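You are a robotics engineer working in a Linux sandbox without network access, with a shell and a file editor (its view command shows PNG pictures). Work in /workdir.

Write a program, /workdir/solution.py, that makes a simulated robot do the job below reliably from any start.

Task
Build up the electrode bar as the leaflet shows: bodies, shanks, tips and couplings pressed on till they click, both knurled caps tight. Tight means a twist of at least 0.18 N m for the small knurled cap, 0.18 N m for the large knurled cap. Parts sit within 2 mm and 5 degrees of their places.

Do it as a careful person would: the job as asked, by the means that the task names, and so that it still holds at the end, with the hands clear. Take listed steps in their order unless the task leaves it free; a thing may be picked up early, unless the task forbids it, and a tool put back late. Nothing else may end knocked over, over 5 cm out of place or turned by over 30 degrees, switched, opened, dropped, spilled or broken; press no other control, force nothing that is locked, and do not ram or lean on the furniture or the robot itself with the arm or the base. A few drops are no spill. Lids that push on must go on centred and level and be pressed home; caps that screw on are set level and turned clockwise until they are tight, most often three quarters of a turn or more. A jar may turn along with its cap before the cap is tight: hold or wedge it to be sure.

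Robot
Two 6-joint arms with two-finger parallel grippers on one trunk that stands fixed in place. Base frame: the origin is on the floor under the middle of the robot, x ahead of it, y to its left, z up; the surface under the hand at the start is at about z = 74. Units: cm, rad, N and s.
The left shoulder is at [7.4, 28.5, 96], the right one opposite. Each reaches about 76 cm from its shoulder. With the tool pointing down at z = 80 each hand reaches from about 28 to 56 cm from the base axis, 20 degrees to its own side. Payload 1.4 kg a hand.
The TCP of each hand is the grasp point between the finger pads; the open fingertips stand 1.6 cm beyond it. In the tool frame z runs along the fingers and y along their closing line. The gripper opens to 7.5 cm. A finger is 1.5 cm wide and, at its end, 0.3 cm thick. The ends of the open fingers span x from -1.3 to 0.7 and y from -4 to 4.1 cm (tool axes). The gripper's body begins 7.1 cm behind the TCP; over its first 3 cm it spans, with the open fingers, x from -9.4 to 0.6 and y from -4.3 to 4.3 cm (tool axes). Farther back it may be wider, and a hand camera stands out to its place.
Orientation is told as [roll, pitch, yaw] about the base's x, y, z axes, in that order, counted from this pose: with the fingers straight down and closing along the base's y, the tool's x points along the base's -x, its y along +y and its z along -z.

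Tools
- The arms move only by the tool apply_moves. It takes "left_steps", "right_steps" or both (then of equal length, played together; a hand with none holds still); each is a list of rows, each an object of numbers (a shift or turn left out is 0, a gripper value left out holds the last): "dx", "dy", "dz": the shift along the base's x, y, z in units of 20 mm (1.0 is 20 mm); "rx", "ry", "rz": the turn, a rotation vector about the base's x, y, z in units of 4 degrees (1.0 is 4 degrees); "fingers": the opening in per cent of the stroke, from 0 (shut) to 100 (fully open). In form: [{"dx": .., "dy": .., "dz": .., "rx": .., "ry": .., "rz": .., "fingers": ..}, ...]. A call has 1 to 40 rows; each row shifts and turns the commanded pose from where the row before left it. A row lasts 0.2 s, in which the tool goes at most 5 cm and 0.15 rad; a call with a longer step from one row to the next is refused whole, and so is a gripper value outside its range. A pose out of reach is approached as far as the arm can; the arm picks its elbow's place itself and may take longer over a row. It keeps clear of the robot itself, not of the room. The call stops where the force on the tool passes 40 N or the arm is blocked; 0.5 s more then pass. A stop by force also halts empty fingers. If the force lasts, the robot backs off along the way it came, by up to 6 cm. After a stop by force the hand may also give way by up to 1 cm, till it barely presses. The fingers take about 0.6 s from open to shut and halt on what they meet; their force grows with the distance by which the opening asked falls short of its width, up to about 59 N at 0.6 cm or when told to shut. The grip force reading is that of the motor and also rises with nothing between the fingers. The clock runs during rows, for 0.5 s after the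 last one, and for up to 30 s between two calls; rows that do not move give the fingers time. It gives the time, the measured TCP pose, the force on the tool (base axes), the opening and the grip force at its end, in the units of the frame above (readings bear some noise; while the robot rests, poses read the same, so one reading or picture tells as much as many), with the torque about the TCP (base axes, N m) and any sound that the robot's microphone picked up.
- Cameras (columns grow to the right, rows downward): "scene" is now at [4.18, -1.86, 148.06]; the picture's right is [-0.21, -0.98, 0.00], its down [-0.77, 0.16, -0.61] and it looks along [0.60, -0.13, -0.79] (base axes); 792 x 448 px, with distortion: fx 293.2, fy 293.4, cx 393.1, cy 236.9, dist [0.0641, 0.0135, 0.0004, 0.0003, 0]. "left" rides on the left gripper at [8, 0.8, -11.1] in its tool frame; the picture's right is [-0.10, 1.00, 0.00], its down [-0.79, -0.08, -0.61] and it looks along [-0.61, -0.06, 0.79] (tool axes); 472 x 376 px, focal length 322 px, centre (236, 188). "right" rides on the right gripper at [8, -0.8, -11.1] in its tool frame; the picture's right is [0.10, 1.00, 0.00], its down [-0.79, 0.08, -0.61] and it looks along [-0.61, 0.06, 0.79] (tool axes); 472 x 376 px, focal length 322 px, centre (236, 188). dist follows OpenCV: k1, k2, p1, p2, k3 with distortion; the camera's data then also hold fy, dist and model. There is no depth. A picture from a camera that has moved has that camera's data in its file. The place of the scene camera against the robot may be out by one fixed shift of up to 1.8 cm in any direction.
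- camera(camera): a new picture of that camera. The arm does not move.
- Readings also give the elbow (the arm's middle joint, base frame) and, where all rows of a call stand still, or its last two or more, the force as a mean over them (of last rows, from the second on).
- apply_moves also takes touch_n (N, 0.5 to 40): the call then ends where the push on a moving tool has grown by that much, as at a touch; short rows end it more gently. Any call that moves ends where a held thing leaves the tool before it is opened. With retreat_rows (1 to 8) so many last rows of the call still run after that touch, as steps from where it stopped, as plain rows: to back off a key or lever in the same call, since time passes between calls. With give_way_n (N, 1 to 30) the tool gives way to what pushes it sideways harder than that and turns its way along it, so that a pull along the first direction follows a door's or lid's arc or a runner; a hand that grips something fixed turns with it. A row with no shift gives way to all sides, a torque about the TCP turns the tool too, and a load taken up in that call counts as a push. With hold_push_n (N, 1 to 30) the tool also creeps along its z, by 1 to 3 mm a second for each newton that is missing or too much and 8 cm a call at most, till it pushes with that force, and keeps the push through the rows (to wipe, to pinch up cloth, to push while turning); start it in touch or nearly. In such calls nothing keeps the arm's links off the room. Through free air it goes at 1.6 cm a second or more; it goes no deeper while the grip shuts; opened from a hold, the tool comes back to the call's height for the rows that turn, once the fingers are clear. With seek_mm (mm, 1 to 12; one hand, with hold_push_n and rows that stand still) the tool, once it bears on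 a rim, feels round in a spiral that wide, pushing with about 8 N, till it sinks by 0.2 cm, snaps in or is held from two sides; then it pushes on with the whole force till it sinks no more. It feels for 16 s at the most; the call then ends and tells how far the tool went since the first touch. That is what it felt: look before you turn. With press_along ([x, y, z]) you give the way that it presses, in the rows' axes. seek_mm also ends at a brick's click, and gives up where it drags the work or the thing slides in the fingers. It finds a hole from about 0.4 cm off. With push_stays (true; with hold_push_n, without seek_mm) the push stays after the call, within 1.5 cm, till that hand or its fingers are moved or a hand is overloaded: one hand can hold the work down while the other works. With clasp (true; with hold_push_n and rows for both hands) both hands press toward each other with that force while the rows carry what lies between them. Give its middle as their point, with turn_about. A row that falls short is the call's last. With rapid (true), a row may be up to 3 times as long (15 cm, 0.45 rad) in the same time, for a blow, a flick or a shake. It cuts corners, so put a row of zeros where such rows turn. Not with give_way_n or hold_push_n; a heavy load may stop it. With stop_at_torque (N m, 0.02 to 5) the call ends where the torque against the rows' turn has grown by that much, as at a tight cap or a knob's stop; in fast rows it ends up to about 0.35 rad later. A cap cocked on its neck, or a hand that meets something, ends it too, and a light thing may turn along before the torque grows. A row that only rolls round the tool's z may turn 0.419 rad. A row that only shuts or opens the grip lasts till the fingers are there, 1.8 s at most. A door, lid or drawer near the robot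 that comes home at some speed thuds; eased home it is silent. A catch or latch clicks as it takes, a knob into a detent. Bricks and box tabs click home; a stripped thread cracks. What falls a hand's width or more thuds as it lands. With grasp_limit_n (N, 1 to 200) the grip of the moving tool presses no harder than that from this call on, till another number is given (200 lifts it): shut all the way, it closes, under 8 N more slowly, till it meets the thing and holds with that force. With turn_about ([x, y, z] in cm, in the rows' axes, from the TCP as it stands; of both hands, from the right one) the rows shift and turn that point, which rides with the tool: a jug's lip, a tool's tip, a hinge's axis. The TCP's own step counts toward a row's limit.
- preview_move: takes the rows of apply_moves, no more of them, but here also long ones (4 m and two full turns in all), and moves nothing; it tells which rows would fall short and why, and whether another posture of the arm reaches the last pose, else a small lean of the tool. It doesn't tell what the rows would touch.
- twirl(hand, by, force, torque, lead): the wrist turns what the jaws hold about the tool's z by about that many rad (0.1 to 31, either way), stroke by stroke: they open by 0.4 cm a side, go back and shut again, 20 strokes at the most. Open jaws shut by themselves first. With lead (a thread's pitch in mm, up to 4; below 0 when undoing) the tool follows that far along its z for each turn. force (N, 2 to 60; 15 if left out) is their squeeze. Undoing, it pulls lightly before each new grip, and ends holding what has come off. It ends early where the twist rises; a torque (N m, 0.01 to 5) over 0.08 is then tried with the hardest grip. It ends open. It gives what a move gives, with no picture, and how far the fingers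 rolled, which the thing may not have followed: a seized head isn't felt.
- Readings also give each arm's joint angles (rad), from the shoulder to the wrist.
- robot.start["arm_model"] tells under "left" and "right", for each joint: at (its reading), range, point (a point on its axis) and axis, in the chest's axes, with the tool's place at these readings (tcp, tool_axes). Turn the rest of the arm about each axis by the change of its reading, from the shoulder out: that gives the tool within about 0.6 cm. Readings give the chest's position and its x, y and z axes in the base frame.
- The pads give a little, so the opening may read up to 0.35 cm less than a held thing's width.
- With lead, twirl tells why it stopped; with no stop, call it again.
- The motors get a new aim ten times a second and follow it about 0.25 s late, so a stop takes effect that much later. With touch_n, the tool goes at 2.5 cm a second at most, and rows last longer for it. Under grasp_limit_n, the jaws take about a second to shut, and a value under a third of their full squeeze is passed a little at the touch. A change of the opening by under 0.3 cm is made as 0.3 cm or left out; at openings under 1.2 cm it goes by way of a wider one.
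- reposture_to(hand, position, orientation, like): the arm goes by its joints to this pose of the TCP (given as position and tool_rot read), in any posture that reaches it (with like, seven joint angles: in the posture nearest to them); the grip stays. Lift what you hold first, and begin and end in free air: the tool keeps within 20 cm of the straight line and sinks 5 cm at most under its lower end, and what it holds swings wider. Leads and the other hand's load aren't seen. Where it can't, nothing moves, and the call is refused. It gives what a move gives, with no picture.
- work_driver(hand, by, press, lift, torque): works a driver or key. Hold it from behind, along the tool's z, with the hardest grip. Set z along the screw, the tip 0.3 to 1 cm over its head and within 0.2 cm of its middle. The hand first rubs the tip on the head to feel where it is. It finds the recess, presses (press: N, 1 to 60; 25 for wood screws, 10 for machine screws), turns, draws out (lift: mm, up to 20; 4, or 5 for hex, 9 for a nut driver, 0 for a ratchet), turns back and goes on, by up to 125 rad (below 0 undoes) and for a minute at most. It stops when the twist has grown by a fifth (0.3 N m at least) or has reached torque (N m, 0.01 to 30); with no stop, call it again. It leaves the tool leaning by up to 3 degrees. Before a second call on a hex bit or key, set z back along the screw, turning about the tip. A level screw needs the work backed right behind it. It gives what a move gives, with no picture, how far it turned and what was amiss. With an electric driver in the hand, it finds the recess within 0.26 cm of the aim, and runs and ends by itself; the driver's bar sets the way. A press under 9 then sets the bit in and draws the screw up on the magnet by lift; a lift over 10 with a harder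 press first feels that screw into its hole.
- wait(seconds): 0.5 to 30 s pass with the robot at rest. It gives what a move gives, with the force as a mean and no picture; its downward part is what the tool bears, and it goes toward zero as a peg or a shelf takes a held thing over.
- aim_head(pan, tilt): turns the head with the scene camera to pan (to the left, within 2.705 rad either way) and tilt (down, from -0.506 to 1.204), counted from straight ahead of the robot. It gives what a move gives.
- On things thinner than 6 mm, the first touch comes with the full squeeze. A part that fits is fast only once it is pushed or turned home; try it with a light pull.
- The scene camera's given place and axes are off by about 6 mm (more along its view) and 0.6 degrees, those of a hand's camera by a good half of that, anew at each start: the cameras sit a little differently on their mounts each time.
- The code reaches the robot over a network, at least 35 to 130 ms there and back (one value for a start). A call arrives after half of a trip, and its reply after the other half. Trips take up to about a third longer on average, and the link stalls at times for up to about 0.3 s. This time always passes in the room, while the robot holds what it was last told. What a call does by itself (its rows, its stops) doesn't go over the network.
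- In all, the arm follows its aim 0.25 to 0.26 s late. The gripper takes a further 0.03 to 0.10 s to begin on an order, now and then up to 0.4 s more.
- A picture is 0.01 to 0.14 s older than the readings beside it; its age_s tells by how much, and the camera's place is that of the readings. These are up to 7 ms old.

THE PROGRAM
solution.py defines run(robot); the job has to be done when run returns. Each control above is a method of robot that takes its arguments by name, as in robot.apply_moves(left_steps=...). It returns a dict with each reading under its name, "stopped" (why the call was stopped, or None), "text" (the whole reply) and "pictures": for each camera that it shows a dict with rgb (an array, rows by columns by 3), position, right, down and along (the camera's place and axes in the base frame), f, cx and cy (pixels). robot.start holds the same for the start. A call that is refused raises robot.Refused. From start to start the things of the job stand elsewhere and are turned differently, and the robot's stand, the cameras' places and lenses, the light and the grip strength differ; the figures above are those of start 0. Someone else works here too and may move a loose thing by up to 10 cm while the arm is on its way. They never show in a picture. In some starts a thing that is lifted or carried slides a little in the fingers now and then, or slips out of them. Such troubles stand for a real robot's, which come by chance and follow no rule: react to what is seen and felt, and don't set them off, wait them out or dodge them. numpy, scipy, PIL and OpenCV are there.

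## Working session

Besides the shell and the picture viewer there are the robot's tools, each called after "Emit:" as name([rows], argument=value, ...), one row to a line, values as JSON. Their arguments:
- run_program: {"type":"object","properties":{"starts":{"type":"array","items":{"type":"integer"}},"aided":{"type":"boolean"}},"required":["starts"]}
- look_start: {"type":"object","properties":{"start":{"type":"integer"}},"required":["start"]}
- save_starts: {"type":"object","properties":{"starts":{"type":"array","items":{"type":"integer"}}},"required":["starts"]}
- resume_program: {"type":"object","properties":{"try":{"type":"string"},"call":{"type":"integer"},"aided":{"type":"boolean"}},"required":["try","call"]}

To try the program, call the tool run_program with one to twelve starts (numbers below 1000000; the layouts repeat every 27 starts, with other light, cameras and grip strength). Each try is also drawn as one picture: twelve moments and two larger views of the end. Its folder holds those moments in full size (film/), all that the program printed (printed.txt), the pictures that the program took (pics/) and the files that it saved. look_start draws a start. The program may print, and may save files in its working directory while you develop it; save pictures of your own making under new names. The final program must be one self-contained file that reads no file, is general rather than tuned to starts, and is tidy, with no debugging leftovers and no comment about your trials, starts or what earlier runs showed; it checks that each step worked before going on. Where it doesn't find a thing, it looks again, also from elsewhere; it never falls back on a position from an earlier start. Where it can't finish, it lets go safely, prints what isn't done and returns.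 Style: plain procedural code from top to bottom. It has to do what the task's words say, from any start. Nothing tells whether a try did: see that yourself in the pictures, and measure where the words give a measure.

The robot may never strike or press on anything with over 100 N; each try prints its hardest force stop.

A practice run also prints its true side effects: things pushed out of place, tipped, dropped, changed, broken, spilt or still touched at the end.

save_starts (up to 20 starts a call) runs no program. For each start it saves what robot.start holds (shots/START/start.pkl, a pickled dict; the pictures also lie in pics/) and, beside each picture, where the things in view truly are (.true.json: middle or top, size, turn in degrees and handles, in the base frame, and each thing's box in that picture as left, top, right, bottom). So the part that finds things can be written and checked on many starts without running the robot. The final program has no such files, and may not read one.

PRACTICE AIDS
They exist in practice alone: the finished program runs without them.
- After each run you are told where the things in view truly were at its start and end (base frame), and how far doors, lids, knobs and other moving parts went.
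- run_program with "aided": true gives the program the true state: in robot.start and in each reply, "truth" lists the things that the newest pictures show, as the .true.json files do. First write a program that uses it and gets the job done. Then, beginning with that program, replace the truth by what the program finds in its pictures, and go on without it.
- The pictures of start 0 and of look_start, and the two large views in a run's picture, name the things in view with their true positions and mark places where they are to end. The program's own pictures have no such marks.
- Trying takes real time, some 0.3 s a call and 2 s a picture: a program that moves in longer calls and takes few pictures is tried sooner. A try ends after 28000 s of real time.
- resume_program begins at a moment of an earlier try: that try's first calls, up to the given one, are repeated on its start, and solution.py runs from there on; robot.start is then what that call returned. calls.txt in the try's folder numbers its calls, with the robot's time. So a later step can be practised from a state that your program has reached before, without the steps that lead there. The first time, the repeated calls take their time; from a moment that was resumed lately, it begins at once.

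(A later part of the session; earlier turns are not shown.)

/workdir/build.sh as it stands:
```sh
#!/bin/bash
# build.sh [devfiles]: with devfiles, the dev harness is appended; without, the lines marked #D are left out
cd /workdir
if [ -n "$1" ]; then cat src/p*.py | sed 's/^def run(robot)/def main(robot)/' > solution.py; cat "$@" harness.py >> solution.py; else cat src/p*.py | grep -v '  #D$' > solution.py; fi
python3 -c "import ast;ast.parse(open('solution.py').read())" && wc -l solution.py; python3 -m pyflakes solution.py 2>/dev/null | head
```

```bash
cd /workdir && cat src/p5* src/p6*
```

```text
# ---------------------------------------------------------------------------------------------- planning

BACK_OFF = 3.5
REGRIP_COST = 2.0
CHANCE = np.random.default_rng(0)
SLANTS = np.radians([0, 10, 20, 30, 40, 48, 55, 68, 90, 112, 125, 138, -12, -25, -40, -48, -55, -68, -90, -112, -125, -138])
ALL_ROUND, LEVEL = np.radians(np.arange(0, 360, 10)), np.radians([90, -90])
PAD = np.array([[0.5, 0, 1.6], [-0.65, 0, 1.6], [-3.1, 0, -1.2], [0.6, 0, -1.2]])


def grip_drum(thing):
    """The stretch of a part that the fingers take: its low end, its high end and its radius."""
    return thing['drums'][-1] - [0, 0.4, 0] if 'pin' in thing['name'] else max(thing['drums'], key=lambda drum: drum[2])


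def grasps_of(thing):
    """The ways to hold a part: its pose in the tool frame, the slant of its axis there, and a cost."""
    low, high, radius = grip_drum(thing)
    axis_points = np.arange(low + 0.025, high, 0.05)
    grasps = []
    for slant in SLANTS:
        rot = about(1, slant + np.pi)
        across = rot[:, 0] * np.sign(rot[2, 0])
        overhang = ((PAD[:2] - [-0.15, 0, 1.6]) @ across).max()
        steep = abs(slant) > 0.8
        for beyond in np.unique(np.minimum((0.85, 0.6, 0.3), thing['radius'] - 0.15)) if steep else (0.7,):
            options = []
            for level in np.arange(high + 0.2, low - 0.1, -max(0.25, (high - low) / 12)):
                pos = np.array([-0.15, 0, 1.6 - ((beyond - overhang) / across[2] if steep else 0.62)]) - level * rot[:, 2]
                x, _, z = (pos + axis_points[:, None] * rot[:, 2]).T
                touching = axis_points[(z < 1.6) & (x < 0.5) & (x > -0.6 - 0.9 * (1.55 - z))]
                clear = 'pin' not in thing['name'] or ((PAD - pos) @ rot[:, 2]).min() > low + 0.35
                if len(touching) >= (12 if radius > 0.5 else 6) and touching.max() - level < 2.6 and clear:
                    cost = 2.5 * max(0, 1.35 - 0.05 * len(touching))
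                    cost += steep * (0.2 * abs(touching.mean() - thing['length'] / 2) + 2 * max(0.7 - beyond, 0))
                    options.append(dict(pose=(pos, rot), slant=slant, level=level, width=2 * radius, cost=cost))
            if options:
                best = int(np.argmin([option['cost'] + 0.01 * abs(option['level'] - high + 1.2) for option in options]))
                grasps += [options[i] for i in sorted({0, best // 3, 2 * best // 3, best, (best + len(options)) // 2})]
    return grasps


def present_grasp(thing):
    return dict(pose=thing['grasp'], slant=np.inf, level=0.0, width=ARM[holder_of(thing)]['gap'] + 0.1, cost=0.0)


def askew(grasp):
    return abs(grasp[1][1, 2]) > 0.2


def holds(hand, places, grasps, lift, turns=ALL_ROUND, dip=0.0):
    """For each place of a part, each grasp and each turn round its axis: the cost, the tool's pose and the opening.

    The hand must be able to lift the part by so much, and its shut fingers must have room to dip by so much.
    In the grasp that it has now, the fingertips may meet the bench a little before the part does.
    """
    frames = np.array([place['rot'] if place['rot'][2, 2] > 0.9 else axis_frame(place['rot'][:, 2]) for place in places])
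    frames = frames[:, None, None] @ about(2, turns)
    shift, spin = (np.array(column)[:, None] for column in zip(*(inverted(*grasp['pose']) for grasp in grasps)))
    pos, rot = compose((np.array([place['pos'] for place in places])[:, None, None], frames), shift, spin)
    cost, gaps = np.full(pos.shape[:3], np.inf), np.zeros(pos.shape[:3])
    index = np.nonzero((rot[..., 2, 2] < -0.5) & (np.abs(rot[..., 2, 1]) < 0.4))
    p, r = pos[index], rot[index]
    away = np.minimum(ease(hand, p + lift * UP, r), ease(hand, *backed(p, r, BACK_OFF)))
    spare_reach = np.minimum(ease(hand, p, r), away + 0.1)
    index, spare_reach = tuple(i[spare_reach > 0] for i in index), spare_reach[spare_reach > 0]
    p, r, width = pos[index], rot[index], np.array([grasp['width'] for grasp in grasps])[index[1]]
    leeway = np.array([0.6 * np.isinf(grasp['slant']) for grasp in grasps])[index[1]]
    base = 2 * np.maximum(1 - spare_reach, 0) ** 2 + 6 * np.maximum(0.4 - spare_reach, 0)
    base += 2 * (1 + r[:, 2, 2]) + 6 * r[:, 2, 1] ** 2 + shunned(hand, p, r)
    todo = np.ones(len(p), bool)
    for spare, extra in ((1.3, 0), (0.7, 0.8)):
        gap = np.maximum(width + spare, 1.3)
        things, bench = np.full((2, len(p)), -1.0)
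        things[todo], bench[todo] = hand_room(p[todo], r[todo], gap[todo])
        scrape, bench = 3 * np.maximum(0.25 - bench, 0), bench + leeway
        clear = (things > 0) & (bench > 0)
        things[clear] = np.minimum(things[clear], hand_room(*backed(p[clear], r[clear], 0.5 * BACK_OFF), gap[clear])[0])
        things[clear] = np.minimum(things[clear], hand_room(p[clear] - dip * UP, r[clear], width[clear])[0] + 0.15)
        total = base + extra + 5 * np.maximum(0.6 - things, 0) ** 2 + scrape
        better = (things > 0) & (bench > 0) & (total < cost[index])
        chosen = tuple(i[better] for i in index)
        cost[chosen], gaps[chosen] = total[better], gap[better]
        todo = (np.minimum(things, 3 * bench) > -0.4) & (np.minimum(things, 3 * bench) < 0.3)
    return dict(hand=hand, grasps=grasps, cost=cost + np.array([[grasp['cost']] for grasp in grasps]), pos=pos, rot=rot, gap=gaps)


def hold_in(table, place, grasp, turn_index=None):
    """One hold out of a table, at its best turn unless one is given."""
    at = place, grasp, table['cost'][place, grasp].argmin() if turn_index is None else turn_index
    return dict(hand=table['hand'], grasp=table['grasps'][grasp], cost=table['cost'][at], gap=table['gap'][at],
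                tool=(table['pos'][at], table['rot'][at]))


def skin_of(thing):
    return carried(thing['pos'], thing['rot'], np.vstack([surface(piece, 0.3) for piece in thing['pieces']]))


def rate_grips(thing, pos, rot, _):
    """For tool poses round a part: the cost of shutting the fingers there, the spare room, the centred place and the width."""
    x, y, z = np.moveaxis((skin_of(thing) - pos[:, None]) @ rot, -1, 0)
    between = (z < 1.6) & (x < 0.7) & (x > -0.85 - 0.9 * (1.6 - z))
    sides = np.array([(y * between).min(1), (y * between).max(1)])
    pos, width = pos + sides.mean(0)[:, None] * rot[..., 1], np.ptp(sides, axis=0)
    gap = width + 0.8
    room = np.min([hand_room(pos, rot, gap)[0], *hand_room(*backed(pos, rot, 2), gap), STROKE - gap], axis=0)
    skew = np.arcsin(np.minimum(np.abs(rot[..., 1] @ thing['rot'][:, 2]), 1))
    cost = 2 * np.sin(2 * skew) + (0.5 + 20 * abs(thing['rot'][2, 2])) * skew + 6 * rot[:, 2, 1] ** 2
    return cost + 30 * np.maximum(-0.1 - hand_room(pos, rot, width)[1], 0), room, pos, width


def rate_pushes(thing, pos, rot, shift):
    """The same for shut fingers that go along a part's axis: square to it, and not with their slanted backs ahead."""
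    room = np.min([hand_room(pos + share * shift, rot, 0.0) for share in np.linspace(0, 1, 4)], axis=(0, 1))
    ahead = unit(shift) @ rot
    return 8 * ahead[:, 2] ** 2 + 2 * np.maximum(-ahead[:, 0], 0), room, pos, np.zeros(len(pos))


def bred(hand, thing, levels, shift, rate):
    """The best hold that comes of random ones, from which the hand can go on by a shift.

    Each is the tool's yaw, lean and roll, a point of the part's axis between two levels, and that point's place on the pads.
    """
    low, high = np.array([(-4, -0.6, -0.8, levels[0], -1.0, -0.3), (4, 1.15, 0.8, levels[1], 0.4, 1.2)])
    tries = CHANCE.uniform(low, high, (60000, 6))
    for scatter in (0.06, 0.04, 0.03, 0.02, 0.01, 0):
        rot = tool_rotation(*tries[:, :3].T)
        pos = thing['pos'] + tries[:, 3:4] * thing['rot'][:, 2] - tries[:, 4:5] * rot[..., 0] - (1.6 - tries[:, 5:]) * rot[..., 2]
        spare_reach = np.minimum(ease(hand, pos, rot), ease(hand, pos + shift, rot))
        kept = np.flatnonzero(spare_reach > -0.3)[:2500]
        if not len(kept):
            return dict(cost=np.inf)
        tries, rot, spare_reach = tries[kept], rot[kept], spare_reach[kept]
        cost, room, pos, width = rate(thing, pos[kept], rot, shift)
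        depth = np.min([tries[:, 5], 0.5 - tries[:, 4], (tries[:, 4] + 0.6 + 0.9 * tries[:, 5]) / 1.35], axis=0)
        depth += 0.4 * ((width > thing['length']) | (width == 0))
        cost += 2 * np.maximum(1 - spare_reach, 0) ** 2 + 30 * np.maximum(0.35 - spare_reach, 0)
        cost += 8 * np.maximum(0.5 - room, 0) ** 2 + 30 * np.maximum(-room, 0) + 20 * np.maximum(0.6 - depth, 0) ** 2
        cost += 0.3 * np.abs(tries[:, 3] - np.mean(levels)) + shunned(hand, pos, rot)
        order = np.argsort(cost)[:60]
        offspring = CHANCE.normal(np.tile(tries[order], (25, 1)), scatter * (high - low))
        tries = np.vstack([tries[order], np.clip(offspring, low, high)])
    i = order[0]
    print('  bred', rate.__name__, hand, 'cost %.1f reach %.2f room %.2f depth %.2f width %.1f' % (cost[i], spare_reach[i], room[i], depth[i], width[i]), fmt(np.degrees(tries[0, :3])), fmt(tries[0, 3:]))  #D
    grasp = dict(pose=relative((pos[i], rot[i]), thing['pos'], thing['rot']), slant=np.nan, level=tries[0, 3], width=width[i])
    possible = room[i] > -0.11 and spare_reach[i] > 0.15 and depth[i] > 0.08
    return dict(hand=hand, grasp=grasp, cost=cost[i] if possible else np.inf, gap=width[i] + 0.8, tool=(pos[i], rot[i]))


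def cheapest(options):
    return min(options, key=lambda option: option['cost'])


def rough_hold(thing):
    """A hold that only serves to get a part out of a tight spot or in from afar. It may be askew or by the ends."""
    low, high, _ = grip_drum(thing)
    levels = max(low, thing['sunk']) + 0.4, high - 0.4
    return cheapest(bred(hand, thing, levels, lift_of(thing) * UP, rate_grips) for hand in ARM)


def sliding_hold(thing, distance):
    """Where the shut fingers stand to slide a lying part along its axis. The cost is mostly that of taking it afterwards."""
    along = np.sign(distance) * thing['rot'][:, 2]
    if min(room_of(skin_of(thing) + step * along, 0.0)[0].min() for step in np.arange(1, abs(distance) + 1)) < 0:
        return dict(cost=np.inf)
    behind, shift = -2.0 if distance > 0 else thing['length'] + 2, (abs(distance) + 1.5) * along
    hold = cheapest(bred(hand, thing, (behind, behind), shift, rate_pushes) for hand in ARM)
    afterwards = rough_hold(dict(thing, pos=thing['pos'] + abs(distance) * along))
    return dict(hold, shift=shift, cost=1 + hold['cost'] / 2 + afterwards['cost'])


def free_places(thing):
    """The part at poses in which it could rest on the bench with room round it, and a cost for each."""
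    grid = np.stack(np.meshgrid(np.arange(27, 68, 3.0), np.arange(-57, 57, 3.0)), -1).reshape(-1, 2)
    inside = -(grid @ WORLD['floor'][:, :2].T + WORLD['floor'][:, 2]).max(1)
    taken = cv2.distanceTransform((WORLD['heights'][..., 0] == 0).astype(np.uint8), cv2.DIST_L2, 3) * MAP_CELL
    room = taken[heights_at(grid)] - thing['length'] / 2
    distance = np.linalg.norm(grid - middle_of(thing)[:2], axis=1)
    costs = 0.2 * np.maximum(5 - inside, 0) + 0.25 * np.maximum(4 - room, 0) + 0.008 * distance
    spots = [i for i in np.argsort(costs) if inside[i] > 0 and room[i] > 1.5][:90]
    if not spots:
        raise Trouble(f"there is no free place for the {thing['name']}")
    rests = [(rot, height, 3.0 * stands(thing)) for rot, height in thing['rests'][1::2]]
    rests += [(about(2, yaw), thing['length'] / 2, 0.0) for yaw in ALL_ROUND[:18:2] if stands(thing)]
    places = [placed(thing, np.r_[grid[i], TABLE + height], rot) for i in spots for rot, height, _ in rests]
    return places, np.array([costs[i] + extra for i in spots for *_, extra in rests])


def lever(pos, rot):
    """How far the wrist's first joint is to the side of a tool that pushes down."""
    return np.linalg.norm((rot @ (WRIST_TO_TCP + [0, 0, WRIST]))[..., :2], axis=-1)


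def pressing_hold(thing):
    """The hold in which a part on the bar is best pushed down. A tip is taken crosswise to its last hold, which rights it."""
    map_bench([thing['name']])
    grasps, options = [grasp for grasp in grasps_of(thing) if abs(grasp['slant']) < 0.9], []
    for hand in ARM:
        table = holds(hand, [thing], grasps, 0, dip=0.6)
        table['cost'] += 0.25 * lever(table['pos'], table['rot'])
        table['cost'] += 3 * ('tip' in thing['name']) * (table['rot'][..., 1] @ thing['closing']) ** 2
        options.append(hold_in(table, 0, table['cost'][0].min(1).argmin()))
    return cheapest(options)


def turning_hold(thing):
    """The hold from which a cap is best turned clockwise, and the angle of the stroke."""
    map_bench([thing['name']])
    grasps, options = [grasp for grasp in grasps_of(thing) if abs(grasp['slant']) < 0.6], []
    for hand in ARM:
        table = holds(hand, [thing], grasps, 0, dip=0.6)
        for steps in (3, 6, 9, 12):
            worst = np.max([np.roll(table['cost'][0], i, 1) for i in range(steps + 1)], axis=0)
            worst += np.array([[2 * abs(grasp['slant']) + 12 / steps] for grasp in grasps])
            hold = hold_in(table, 0, *np.unravel_index(worst.argmin(), worst.shape))
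            options.append((dict(hold, cost=worst.min()), ALL_ROUND[steps]))
    return min(options, key=lambda option: option[0]['cost'])


def lift_of(thing):
    """How far a part must be lifted to come free."""
    seat = seat_of(thing['name'])
    return 2 + (seat['entries'][0] if np.linalg.norm((thing['pos'] - seat['pos'])[:2]) < 1 else thing['sunk'])


def plan(thing, seat, holder):
    """The next leg of the cheapest way to get a part to its seat: the hold that takes it, the one that leaves it, and where."""
    map_bench([thing['name']])
    grasps = grasps_of(thing) + ([present_grasp(thing)] if holder else [])
    picks = [holds(hand, [thing], grasps, lift_of(thing)) for hand in ARM]
    rise, dip = (0.0, 0.4) if STEPS[thing['name']][3] else (0.5, 0.4) if 'tube' in thing['name'] else (0.4, 0.0)
    finals = [holds(hand, [dict(seat, pos=seat['pos'] + rise * UP)], grasps, seat['entries'][0] + 1.5, dip=dip) for hand in ARM]
    pick_cost, final_cost = (np.array([table['cost'][0].min(1) for table in tables]) for tables in (picks, finals))
    if holder:
        pick_cost[:] = np.inf
        pick_cost[list(ARM).index(holder), -1] = 0
        final_cost[:, -1] += np.inf if askew(thing['grasp']) else 0
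    h, g = np.unravel_index(np.argmin(pick_cost + final_cost), pick_cost.shape)
    best = dict(cost=pick_cost[h, g] + final_cost[h, g], pick=hold_in(picks[h], 0, g), drop=hold_in(finals[h], 0, g), place=None)
    onward = final_cost.min()
    if best['cost'] > pick_cost.min() + onward + REGRIP_COST + 1:
        places, place_cost = free_places(thing)
        resting = np.min([holds(hand, places[::13], grasps, 2, LEVEL)['cost'].min((0, 2)) for hand in ARM], axis=0)
        slants = np.array([grasp['slant'] for grasp in grasps])
        scores = [np.where(slants == slant, cost + np.minimum(resting, 20), np.inf)
                  for cost in (*pick_cost, *final_cost) for slant in set(slants)]
        useful = sorted({int(score.argmin()) for score in scores if np.isfinite(score.min())})
        tables = [holds(hand, places, [grasps[g] for g in useful], 2, LEVEL) for hand in ARM]
        rest_cost = np.array([table['cost'].min(2) for table in tables])
        to_go = (rest_cost + final_cost[:, None, useful]).min((0, 2))
        for _ in range(3):
            leaving = rest_cost + (to_go + place_cost)[:, None] + REGRIP_COST
            to_go = np.minimum(to_go, (rest_cost + leaving.min(1, keepdims=True)).min((0, 2)))
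        total, onward = leaving + pick_cost[:, None, useful], (to_go + place_cost).min()
        h, p, g = np.unravel_index(np.argmin(total), total.shape)
        if total[h, p, g] < best['cost']:
            best = dict(cost=total[h, p, g], pick=hold_in(picks[h], 0, useful[g]), drop=hold_in(tables[h], p, g), place=places[p])
    if not holder and best['cost'] > onward + 8:
        rough = rough_hold(thing)
        if rough['cost'] > 9 and abs(thing['rot'][2, 2]) < 0.3:
            rough = cheapest([rough, sliding_hold(thing, 6), sliding_hold(thing, -6)])
        if rough['cost'] + onward + REGRIP_COST + 3 < best['cost']:
            best.update(cost=rough['cost'], pick=rough)
    return best


# ---------------------------------------------------------------------------------------------- looking round

def wake(robot):
    WORLD.update(robot=robot, lens={}, clicks=0, popped=False, failed=[], sweeps=0)
    for name, shape in SHAPES.items():
        THINGS[name] = dict(shape, name=name, state='lost', pos=np.zeros(3), rot=np.eye(3), sunk=0.0, closing=np.zeros(3),
                            upset=False, examined=False, misses=[], misfits=0, presses=0, turned=0.0)
    for hand in SIDE:
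        ARM[hand] = dict(offset=np.zeros(6), base=(np.zeros(3), np.eye(3)), mount=nominal_mount(hand), sightings=[],
                         calibrated=False, slack=np.zeros(6), trim=np.zeros(6), arrivals=20,
                         held=None, weight=0.0, bearing=np.zeros(3))
    note(robot.start)
    for hand, arm in ARM.items():
        arm['command'] = forward(hand, arm['q'])
        view = make_view(hand, robot.start['pictures'][hand])
        WORLD['lens'][hand] = dict(f=view['f'], centre=view['centre'], dist=None, size=view['image'].shape[:2])
        fit_mount(hand, [view])


def look(hand, points, distance, earlier=(), gap=0.0):
    """Takes a picture of these points with an empty hand."""
    park(OTHER[hand])
    for _ in range(4):
        station = viewpoint(hand, points, distance, earlier, gap)
        try:
            travel(hand, *station, gap)
        except Trouble:
            WORLD['failed'].append(WORLD['aim'])
            continue
        stay(hand, 1)
        return photograph(hand)
    raise Trouble(f"the {hand} hand can't get to a place to look from")


def patch(middle, half):
    """Points on the bench round a place."""
    steps = np.linspace(-half, half, 5)
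    return np.array([(middle[0] + x, middle[1] + y, TABLE + 1.5) for x in steps for y in steps])


def nearer_hand(point):
    return 'left' if point[1] > 0 else 'right'


def find_furniture(scene):
    """Finds the leaflet and the holders in a picture from the head."""
    place_view(scene)
    for name in FURNITURE:
        THINGS[name]['state'] = 'lost'
    for name in FURNITURE:
        search([name], [scene])
    map_bench()


def calibrate_hand(hand):
    """Looks at the bar from several sides to learn where the hand truly is. Gives the pictures."""
    arm, views = ARM[hand], []
    line = np.stack(np.meshgrid((-3, 3), np.linspace(-16, 16, 9), [BAR_TOP]), -1).reshape(-1, 3)
    for distance, gap in ((33, 7.5), (28, 1.4), (26, 3.5), (26, 1.4), (30, 1.4), (34, 1.4), (24, 2.5), (32, 2.5), (28, 2.5)):
        near = line[line[:, 1] * SIDE[hand] > (-20 if distance > 29 else -5)]
        views.append(look(hand, carried(*WORLD['bar'], near), distance, views, gap))
        fit_mount(hand, views)
        place_view(views[-1])
        sight_bar(views[-1], arm_mask(views[-1], 6))
        calibrate()
        arm['calibrated'] = len(arm['sightings']) > 3
        if arm['calibrated']:
            return views
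    raise Trouble(f"the {hand} hand can't be calibrated")


def shows(view, points):
    """Which of these points a picture shows well."""
    near = np.linalg.norm(points - view['pos'], axis=1) < 48
    return near & unmasked(framed(arm_mask(view, 10)), project(view, points)) & in_sight(points, view['pos'])


def sweep(hand, views):
    """Adds pictures till each free spot of the bench on this hand's side is in two of them."""
    x, y = np.meshgrid(np.arange(29, 77, 2.5), WORLD['bar'][0][1] + np.arange(-47.5, 46, 2.5))
    spots = np.stack([x, y, np.full(x.shape, TABLE + 1.2)], -1).reshape(-1, 3)
    spots = spots[(spots[:, 1] * SIDE[hand] > 0) & in_reach(spots, 72)]
    spots = spots[WORLD['heights'][(*heights_at(spots), 2)] < TABLE + 1]
    near = np.linalg.norm(spots[:, None] - spots, axis=2) < 13
    shown = [shows(view, spots) for view in views]
    need = 2.0 - sum(shown, np.zeros(len(spots)))
    for _ in range(12):
        wanted = near @ np.maximum(need, 0) ** 2
        if wanted.max() < 7:
            return
        chosen = near[wanted.argmax()] & (need > 0)
        earlier = [view for view, seen in zip(views, shown) if seen[chosen].mean() > 0.5]
        views.append(look(hand, spots[chosen], (30, 25, 35)[WORLD['sweeps'] % 3], earlier))
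        shown.append(shows(views[-1], spots))
        need -= np.maximum(shown[-1], 0.4 * chosen)


def review(view):
    """Loose things are lost where a picture shows the bare bench in their place, and nothing of their colour near it."""
    bare = (evidence(view, 'bench') > 0) & (arm_mask(view) == 0)
    for thing in THINGS.values():
        distance = np.linalg.norm(middle_of(thing) - view['pos'])
        if thing['state'] == 'loose' and thing['name'] != 'leaflet' and distance < 36 and in_picture(view, middle_of(thing), -2):
            area = paint(np.zeros(bare.shape, np.uint8), view, pieces_of(thing))
            left = (evidence(view, thing['colour']) > 0)[grown(area, int(view['f'] / distance)) > 0].sum()
            if bare[area > 0].mean() > 0.6 and left < 0.25 * area.sum():
                print('  review lost', thing['name'], off_truth(thing), snap(view, thing))  #D
                thing['state'] = 'lost'


def look_round():
    """Turns the head till it sees the bar. Gives that picture."""
    for pan in (-0.1, -0.5, 0.3):
        note(WORLD['robot'].aim_head(pan=pan, tilt=0.98))
        scene = photograph('scene')
        if find_bar(scene):
            return scene
    raise Trouble('the bar is nowhere to be seen')


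def survey():
    """Calibrates both hands and finds everything on the bench."""
    for hand in ('right', 'left'):
        must(play(hand, jointwise(hand, ARM[hand]['q'], readings_for(hand, *parking(hand)))))
    scene, views = look_round(), []
    find_furniture(scene)
    for hand in ARM:
        views += calibrate_hand(hand)
        for view in views:
            place_view(view)
        find_furniture(scene)
        sweep(hand, views)
    for name in FURNITURE:
        THINGS[name].update(settle(THINGS[name], views + [scene]))
    search(list(STEPS), views)
    found = [middle_of(thing)[:2] for thing in THINGS.values() if thing['state'] == 'loose' and thing['name'] != 'leaflet']
    WORLD['floor'] = ConvexHull(np.vstack(found + [bar_pieces()[1][:, :2]])).equations
    for thing in map(THINGS.get, lost_things()):
        with suppress(Trouble):
            if thing['state'] == 'lost':
                find_again(thing)
    map_bench()


def lost_things():
    return [name for name, thing in THINGS.items() if thing['state'] == 'lost' and name != 'leaflet']


def find_again(thing):
    """Looks for a lost thing where it was last, then round that place, then all over the bench."""
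    last = middle_of(THINGS['black holder'] if 'tube' in thing['name'] and not thing['pos'].any() else thing)
    views = []
    map_bench()
    for half, distance in ((6, 22), (12, 32), (12, 28)) if last[0] > 20 else ():
        views.append(look(nearer_hand(last), patch(last, half), distance, views))
        review(views[-1])
        thing['upset'] |= len(views) == 3
        search(lost_things(), views)
        if thing['state'] != 'lost':
            return
    for hand in ARM:
        park(hand)
    find_furniture(photograph('scene'))
    WORLD['sweeps'] += 1
    for hand in (nearer_hand(last), OTHER[nearer_hand(last)]):
        sweep(hand, views)
        thing['upset'] |= WORLD['sweeps'] > 1
        search(lost_things(), views)
        if thing['state'] != 'lost':
            return
    raise Trouble(f"the {thing['name']} is nowhere to be seen")


def examine(thing):
    """Takes close looks at a loose part, till it is plain how it lies. If it isn't there, it is lost."""
    views = []
    for _ in range(3):
        map_bench()
        points = np.vstack(pieces_of(thing))[::7]
        views.append(look(nearer_hand(points[0]), points + 0.3 * UP, 19, views))
        review(views[-1])
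        found = settle(thing, views)
        print('  examine', fmt(middle_of(found)), 'fit %.2f seen %.2f lead %.2f' % (found['fit'], found['seen'], found['lead']), off_truth(found), snap(views[-1], found))  #D
        plain = found['fit'] > 0.5 and found['seen'] > 0.4
        if plain:
            thing.update(found, state='loose', examined=True)
        sure = found['lead'] > 0.1 and (len(views) > 1 or thing['sunk'] or not near_blocks(points))
        if sure if plain else found['seen'] > 0.4:
            break
    if not plain:
        thing.update(state='lost', misses=thing['misses'] + [middle_of(thing)])
    search(lost_things(), views)
```

```bash
cd /workdir && ./build.sh dev_x1.py && cat src/p4* | head -240
```

```text
2462 solution.py


# ---------------------------------------------------------------------------------------------- room to move

MAP_CORNER, MAP_CELL, MAP_SIZE = np.array([10.0, -85.0]), 0.2, (450, 800)
MAP_RINGS = np.array([0, 0.2, 0.4, 0.6, 1.0, 1.4, 2.0])


def surface(piece, spacing):
    """Points spread over a convex piece."""
    shares = np.array([(i, j, 12 - i - j) for i in range(13) for j in range(13 - i)]) / 12
    points = np.vstack([piece, (shares @ piece[ConvexHull(piece).simplices]).reshape(-1, 3)])
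    kept = []
    while len(points):
        kept.append(points[0])
        points = points[np.linalg.norm(points - points[0], axis=1) > 0.8 * spacing]
    return np.array(kept)


def hand_point_table():
    """Points on the shut hand: x, y, z, the side to which they open, and the room that they need."""
    rows = []
    for i, piece in enumerate(hand_pieces(0, True)):
        spacing, margin = (0.55, 0.12) if i < 2 else (1.2, 0.4) if i < 4 or i > 8 else (2.0, 0.7)
        rows += [(*point, (1 - 2 * (i % 2)) * (i < 6), margin) for point in surface(piece, spacing)]
    return np.array(rows)


HAND_POINTS = hand_point_table()


def hand_points(gap):
    return HAND_POINTS[:, :3] + np.multiply.outer(gap, np.outer(HAND_POINTS[:, 3], [0, 0.5, 0])), HAND_POINTS[:, 4]


def carried(pos, rot, points):
    """Points given in a frame, for one pose of it or an array of poses."""
    return pos[..., None, :] + points @ np.swapaxes(rot, -1, -2)


def map_bench(without=()):
    """Maps the height of all that stands on the bench, and the highest within some distances."""
    heights = np.zeros(MAP_SIZE, np.float32)
    standing = [thing for thing in THINGS.values() if thing['state'] not in ('lost', 'held') and thing['name'] not in without]
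    for piece in bar_pieces() + [piece for thing in standing for piece in pieces_of(dict(thing, sunk=0.0))]:
        cells = (piece[:, :2] - MAP_CORNER) / MAP_CELL
        low, high = np.clip([np.floor(cells.min(0)), np.ceil(cells.max(0)) + 1], 0, MAP_SIZE).astype(int)
        places = np.stack(np.meshgrid(*map(np.arange, low, high), indexing='ij'), -1) * MAP_CELL + MAP_CORNER
        sides, faces = ConvexHull(piece[:, :2]).equations, ConvexHull(piece).equations
        faces = faces[faces[:, 2] > 0.05]
        inside = (places @ sides[:, :2].T + sides[:, 2] < 0.05).all(-1)
        top = ((places @ faces[:, :2].T + faces[:, 3]) / -faces[:, 2]).min(-1)
        window = heights[low[0]:high[0], low[1]:high[1]]
        window[:] = np.maximum(window, top * inside)
    WORLD['heights'] = np.stack([grown(heights, round(ring / MAP_CELL)) for ring in MAP_RINGS], -1)


def heights_at(points):
    index = np.clip(np.rint((points[..., :2] - MAP_CORNER) / MAP_CELL).astype(int), 0, np.array(MAP_SIZE) - 1)
    return index[..., 0], index[..., 1]


def in_sight(points, eyes):
    """Which points are not hidden from these eyes by what stands on the bench."""
    between = [points + step * unit(eyes - points) for step in (1.5, 3, 5)]
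    return np.all([on_ray[..., 2] > WORLD['heights'][(*heights_at(on_ray), 0)] for on_ray in between], axis=0)


def room_of(points, margins):
    """For each point, how much more room it has than it needs: to the things, and to the bench."""
    rows, columns = heights_at(points)
    near = points[..., 2] < WORLD['heights'][rows, columns, -1] + 2
    above = points[near][:, 2:] - WORLD['heights'][rows[near], columns[near]]
    aside, distance = np.r_[0, MAP_RINGS[1:] + MAP_RINGS[:-1]] / 2, np.full(near.shape, 2.0)
    distance[near] = np.hypot(np.maximum(above, 0), aside).min(1) + 0.3 * np.minimum(above[:, 0], 0)
    return np.array([distance, points[..., 2] - TABLE]) - margins


def hand_room(pos, rot, gap, load=None):
    points, margins = hand_points(gap)
    if load is not None:
        extra = carried(*load['grasp'], np.vstack(load['pieces'])[::3])
        points, margins = np.vstack([points, extra]), np.r_[margins, np.full(len(extra), 0.3)]
    return room_of(carried(pos, rot, points), margins).min(-1)


def motor_room(hand, pos, rot, q):
    """The spare room under the motor that stands out from the wrist."""
    link = about(2, -SIDE[hand] * q[..., 0]) @ about(1, q[..., 1:4].sum(-1))
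    points = carried(pos - rot @ WRIST_TO_TCP, link, np.array(list(product((-5, -7.8), (-1.5, 1.5), [0]))))
    return (points[..., 2] - 3.7 - WORLD['heights'][(*heights_at(points), -1)]).min(-1)


def room_between_hands(pos, rot, gap, other_gap):
    """The spare room of a hand at poses given in the other hand's tool frame."""
    points, margins = hand_points(gap)
    points = carried(pos, rot, points).astype(np.float32)
    hulls = map(ConvexHull, hand_pieces(other_gap, True))
    planes = [np.unique(hull.equations.round(4), axis=0).astype(np.float32) for hull in hulls]
    return (np.min([(points @ faces[:, :3].T + faces[:, 3]).max(-1) for faces in planes], axis=0) - margins).min(-1)


def room_between_arms(hand, q, other_q):
    """The spare room between the arms' links."""
    links = []
    for name, angles in ((hand, q), (OTHER[hand], other_q)):
        _, rot, joints, _ = true_chain(name, angles)
        ends = np.vstack([joints[1:5], joints[4] + 6 * rot[:, 2]])
        links.append(np.vstack([np.linspace(a, b, 5) for a, b in zip(ends, ends[1:])]))
    return np.linalg.norm(links[0][:, None] - links[1], axis=2).min() - 13


def relative(frame, pos, rot):
    """Poses as seen from a frame."""
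    return (pos - frame[0]) @ frame[1], frame[1].T @ rot


def compose(frame, pos, rot):
    return frame[0] + (frame[1] @ pos[..., None])[..., 0], frame[1] @ rot


def inverted(pos, rot):
    return -pos @ rot, rot.T


def backed(pos, rot, distance):
    """Tool poses drawn back along the fingers."""
    return pos - distance * rot[..., 2], rot


def room_on_the_way(hand, stations):
    """The spare room as the hand's joints move evenly from station to station."""
    arm, other = ARM[hand], ARM[OTHER[hand]]
    angles = [readings_for(hand, *station) for station in stations]
    angles = np.vstack([np.linspace(a, b, int(np.abs(b - a).max() / 0.04) + 2) for a, b in zip(angles, angles[1:])])
    pos, rot = (np.array(column) for column in zip(*(true_chain(hand, q)[:2] for q in angles)))
    room = np.minimum(hand_room(pos, rot, arm['gap'], THINGS.get(arm['held'])).min(0), motor_room(hand, pos, rot, angles))
    if np.linalg.norm(pos - pose(OTHER[hand])[0], axis=1).min() < 50:
        room = np.minimum(room, room_between_hands(*relative(pose(OTHER[hand]), pos, rot), arm['gap'], other['gap']))
    return np.minimum(room, [room_between_arms(hand, q, other['q']) for q in angles])


def parking(hand):
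    return np.array([20, 48 * SIDE[hand], 100.0]), tool_rotation(0.5 * SIDE[hand])


def lifted(hand, station):
    """Stations above or behind a station that the arm reaches, the nearest first."""
    pos, rot = station
    inward = unit(np.array([6, 30 * SIDE[hand], pos[2]]) - pos)
    shifts = 6 * UP, -6 * rot[:, 2], 6 * UP + 5 * inward, 12 * UP + 4 * inward, 10 * UP + 12 * inward
    return [[]] + [[(pos + shift, rot)] for shift in shifts if ease(hand, pos + shift, rot) > -0.2]


def shunned(hand, pos, rot):
    """A cost for poses like those in which something has gone wrong."""
    return sum(3 * (np.linalg.norm((pos - at)[:, :2], axis=1) < 5) * np.exp(-2 * ((rot - turned) ** 2).sum((1, 2)))
               for name, at, turned in WORLD['failed'] if name == hand)


def set_fingers(hand, gap):
    """Opens or shuts an empty hand, after drawing it back till the fingers have room for that."""
    gaps = np.linspace(ARM[hand]['gap'], gap, 6)
    for _ in range(4):
        if min(hand_room(*pose(hand), between)[0] for between in gaps) > 0.5:
            break
        must(move(hand, *backed(*pose(hand), 1.8), step=1.0))
    must(stay(hand, 1, gap))


def clear_way(hand, goal):
    """The stations of a way to a pose that has room enough. Near its ends, a way can't have more room than they have."""
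    start, home = pose(hand), (np.array([30, 22 * SIDE[hand], 96.0]), tool_rotation(-0.3 * SIDE[hand]))
    ways = [first + between + last for between in ([], [home]) for first in lifted(hand, start) for last in lifted(hand, goal)]
    ways.sort(key=lambda way: sum(1 + 3 * (station is home) + 3 * (ease(hand, *station) < 0.2) for station in way))
    best, best_spare, passable = [], -np.inf, True
    for way in ways:
        room = room_on_the_way(hand, [start, *way, goal])
        ramp = 0.15 * np.arange(len(room))
        needed = np.minimum(1.25, np.minimum(room[0] + ramp, room[-1] + ramp[::-1]))
        if (room - needed).min() > best_spare:
            best, best_spare, passable = way, (room - needed).min(), (room - np.minimum(needed, 0.4 * needed)).min() >= -0.35
        if best_spare > -0.1:
            break
    if not passable:
        raise Trouble(f'the {hand} hand has no clear way')
    return [*best, goal]


def travel(hand, pos, rot, gap=None):
    """Takes the hand to a pose by a way that is clear."""
    arm, WORLD['aim'] = ARM[hand], (hand, pos, rot)
    if gap is not None and abs(gap - arm['gap']) > 0.3:
        set_fingers(hand, gap)
    angles = [arm['q']] + [readings_for(hand, *station) for station in clear_way(hand, (pos, rot))]
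    path = [step for a, b in zip(angles, angles[1:]) for step in jointwise(hand, a, b)]
    arm['trim'] = np.zeros(6)
    must(play(hand, path + [command_for(hand, angles[-1])]))
    arrive(hand, angles[-1], np.clip(angles[-1] - angles[-2], -JOINT_LAG, JOINT_LAG))


def park(hand):
    if np.linalg.norm(pose(hand)[0] - parking(hand)[0]) > 4:
        travel(hand, *parking(hand))


def viewpoint(hand, points, distance, earlier=(), gap=0.0):
    """The tool pose from which the hand's camera shows these points best, and from another side than before."""
    grid = np.meshgrid(np.arange(-160, 161, 16), np.arange(-24, 49, 12), (-15, 0, 15), (0.25, 0.45))
    yaw, lean, roll, ray = (a.ravel() for a in grid)
    rot = tool_rotation(*np.radians([yaw, lean, roll]))
    rays = (rot @ np.stack([-np.sin(ray), 0 * ray, np.cos(ray)], -1)[..., None])[..., 0]
    mount, target = ARM[hand]['mount'], points.mean(0)
    rot, rays, far = np.tile(rot, (3, 1, 1)), np.tile(rays, (3, 1)), np.repeat([1, 1.25, 1.6], len(rot))
    eyes = target - distance * far[:, None] * rays
    pos = eyes - rot @ mount[0]
    spare_reach = ease(hand, pos, rot)
    reached = (spare_reach > 0.2) & (pos[:, 0] > 20)
    pos, rot, rays, far, eyes, spare_reach = (a[reached] for a in (pos, rot, rays, far, eyes, spare_reach))
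    camera = dict(WORLD['lens'][hand], pos=mount[0], rot=mount[1])
    mask = grown(paint(np.zeros(camera['size'], np.uint8), camera, hand_pieces(gap, False)), 10)
    shown = unmasked(framed(mask), project(camera, (points - pos[:, None]) @ rot)) & in_sight(points, eyes[:, None])
    cost = 5 * (1 - shown.mean(1)) + 2 * (far - 1) + 3 * np.maximum(0.8 + rays[:, 2], 0) + shunned(hand, pos, rot)
    cost += 0.15 * np.linalg.norm(readings_for(hand, pos, rot) - ARM[hand]['q'], axis=1) + 1.5 * np.maximum(0.5 - spare_reach, 0)
    for view in earlier:
        cost += 1.2 * np.exp(-(np.linalg.norm(rays - unit(target - view['pos']), axis=1) / 0.4) ** 2)
        if view['name'] == hand:
            cost += 0.5 * np.exp(-(np.linalg.norm(rot[:, :, 1] - view['tools'][hand][1][:, 1], axis=1) / 0.7) ** 2)
    for i in np.argsort(cost)[:200]:
        if min(hand_room(pos[i], rot[i], max(gap, 3), THINGS.get(ARM[hand]['held']))) > 1.0 and pos[i][2] > TABLE + 7:
            return pos[i], rot[i]
    raise Trouble(f'the {hand} hand finds no place to look from')
```

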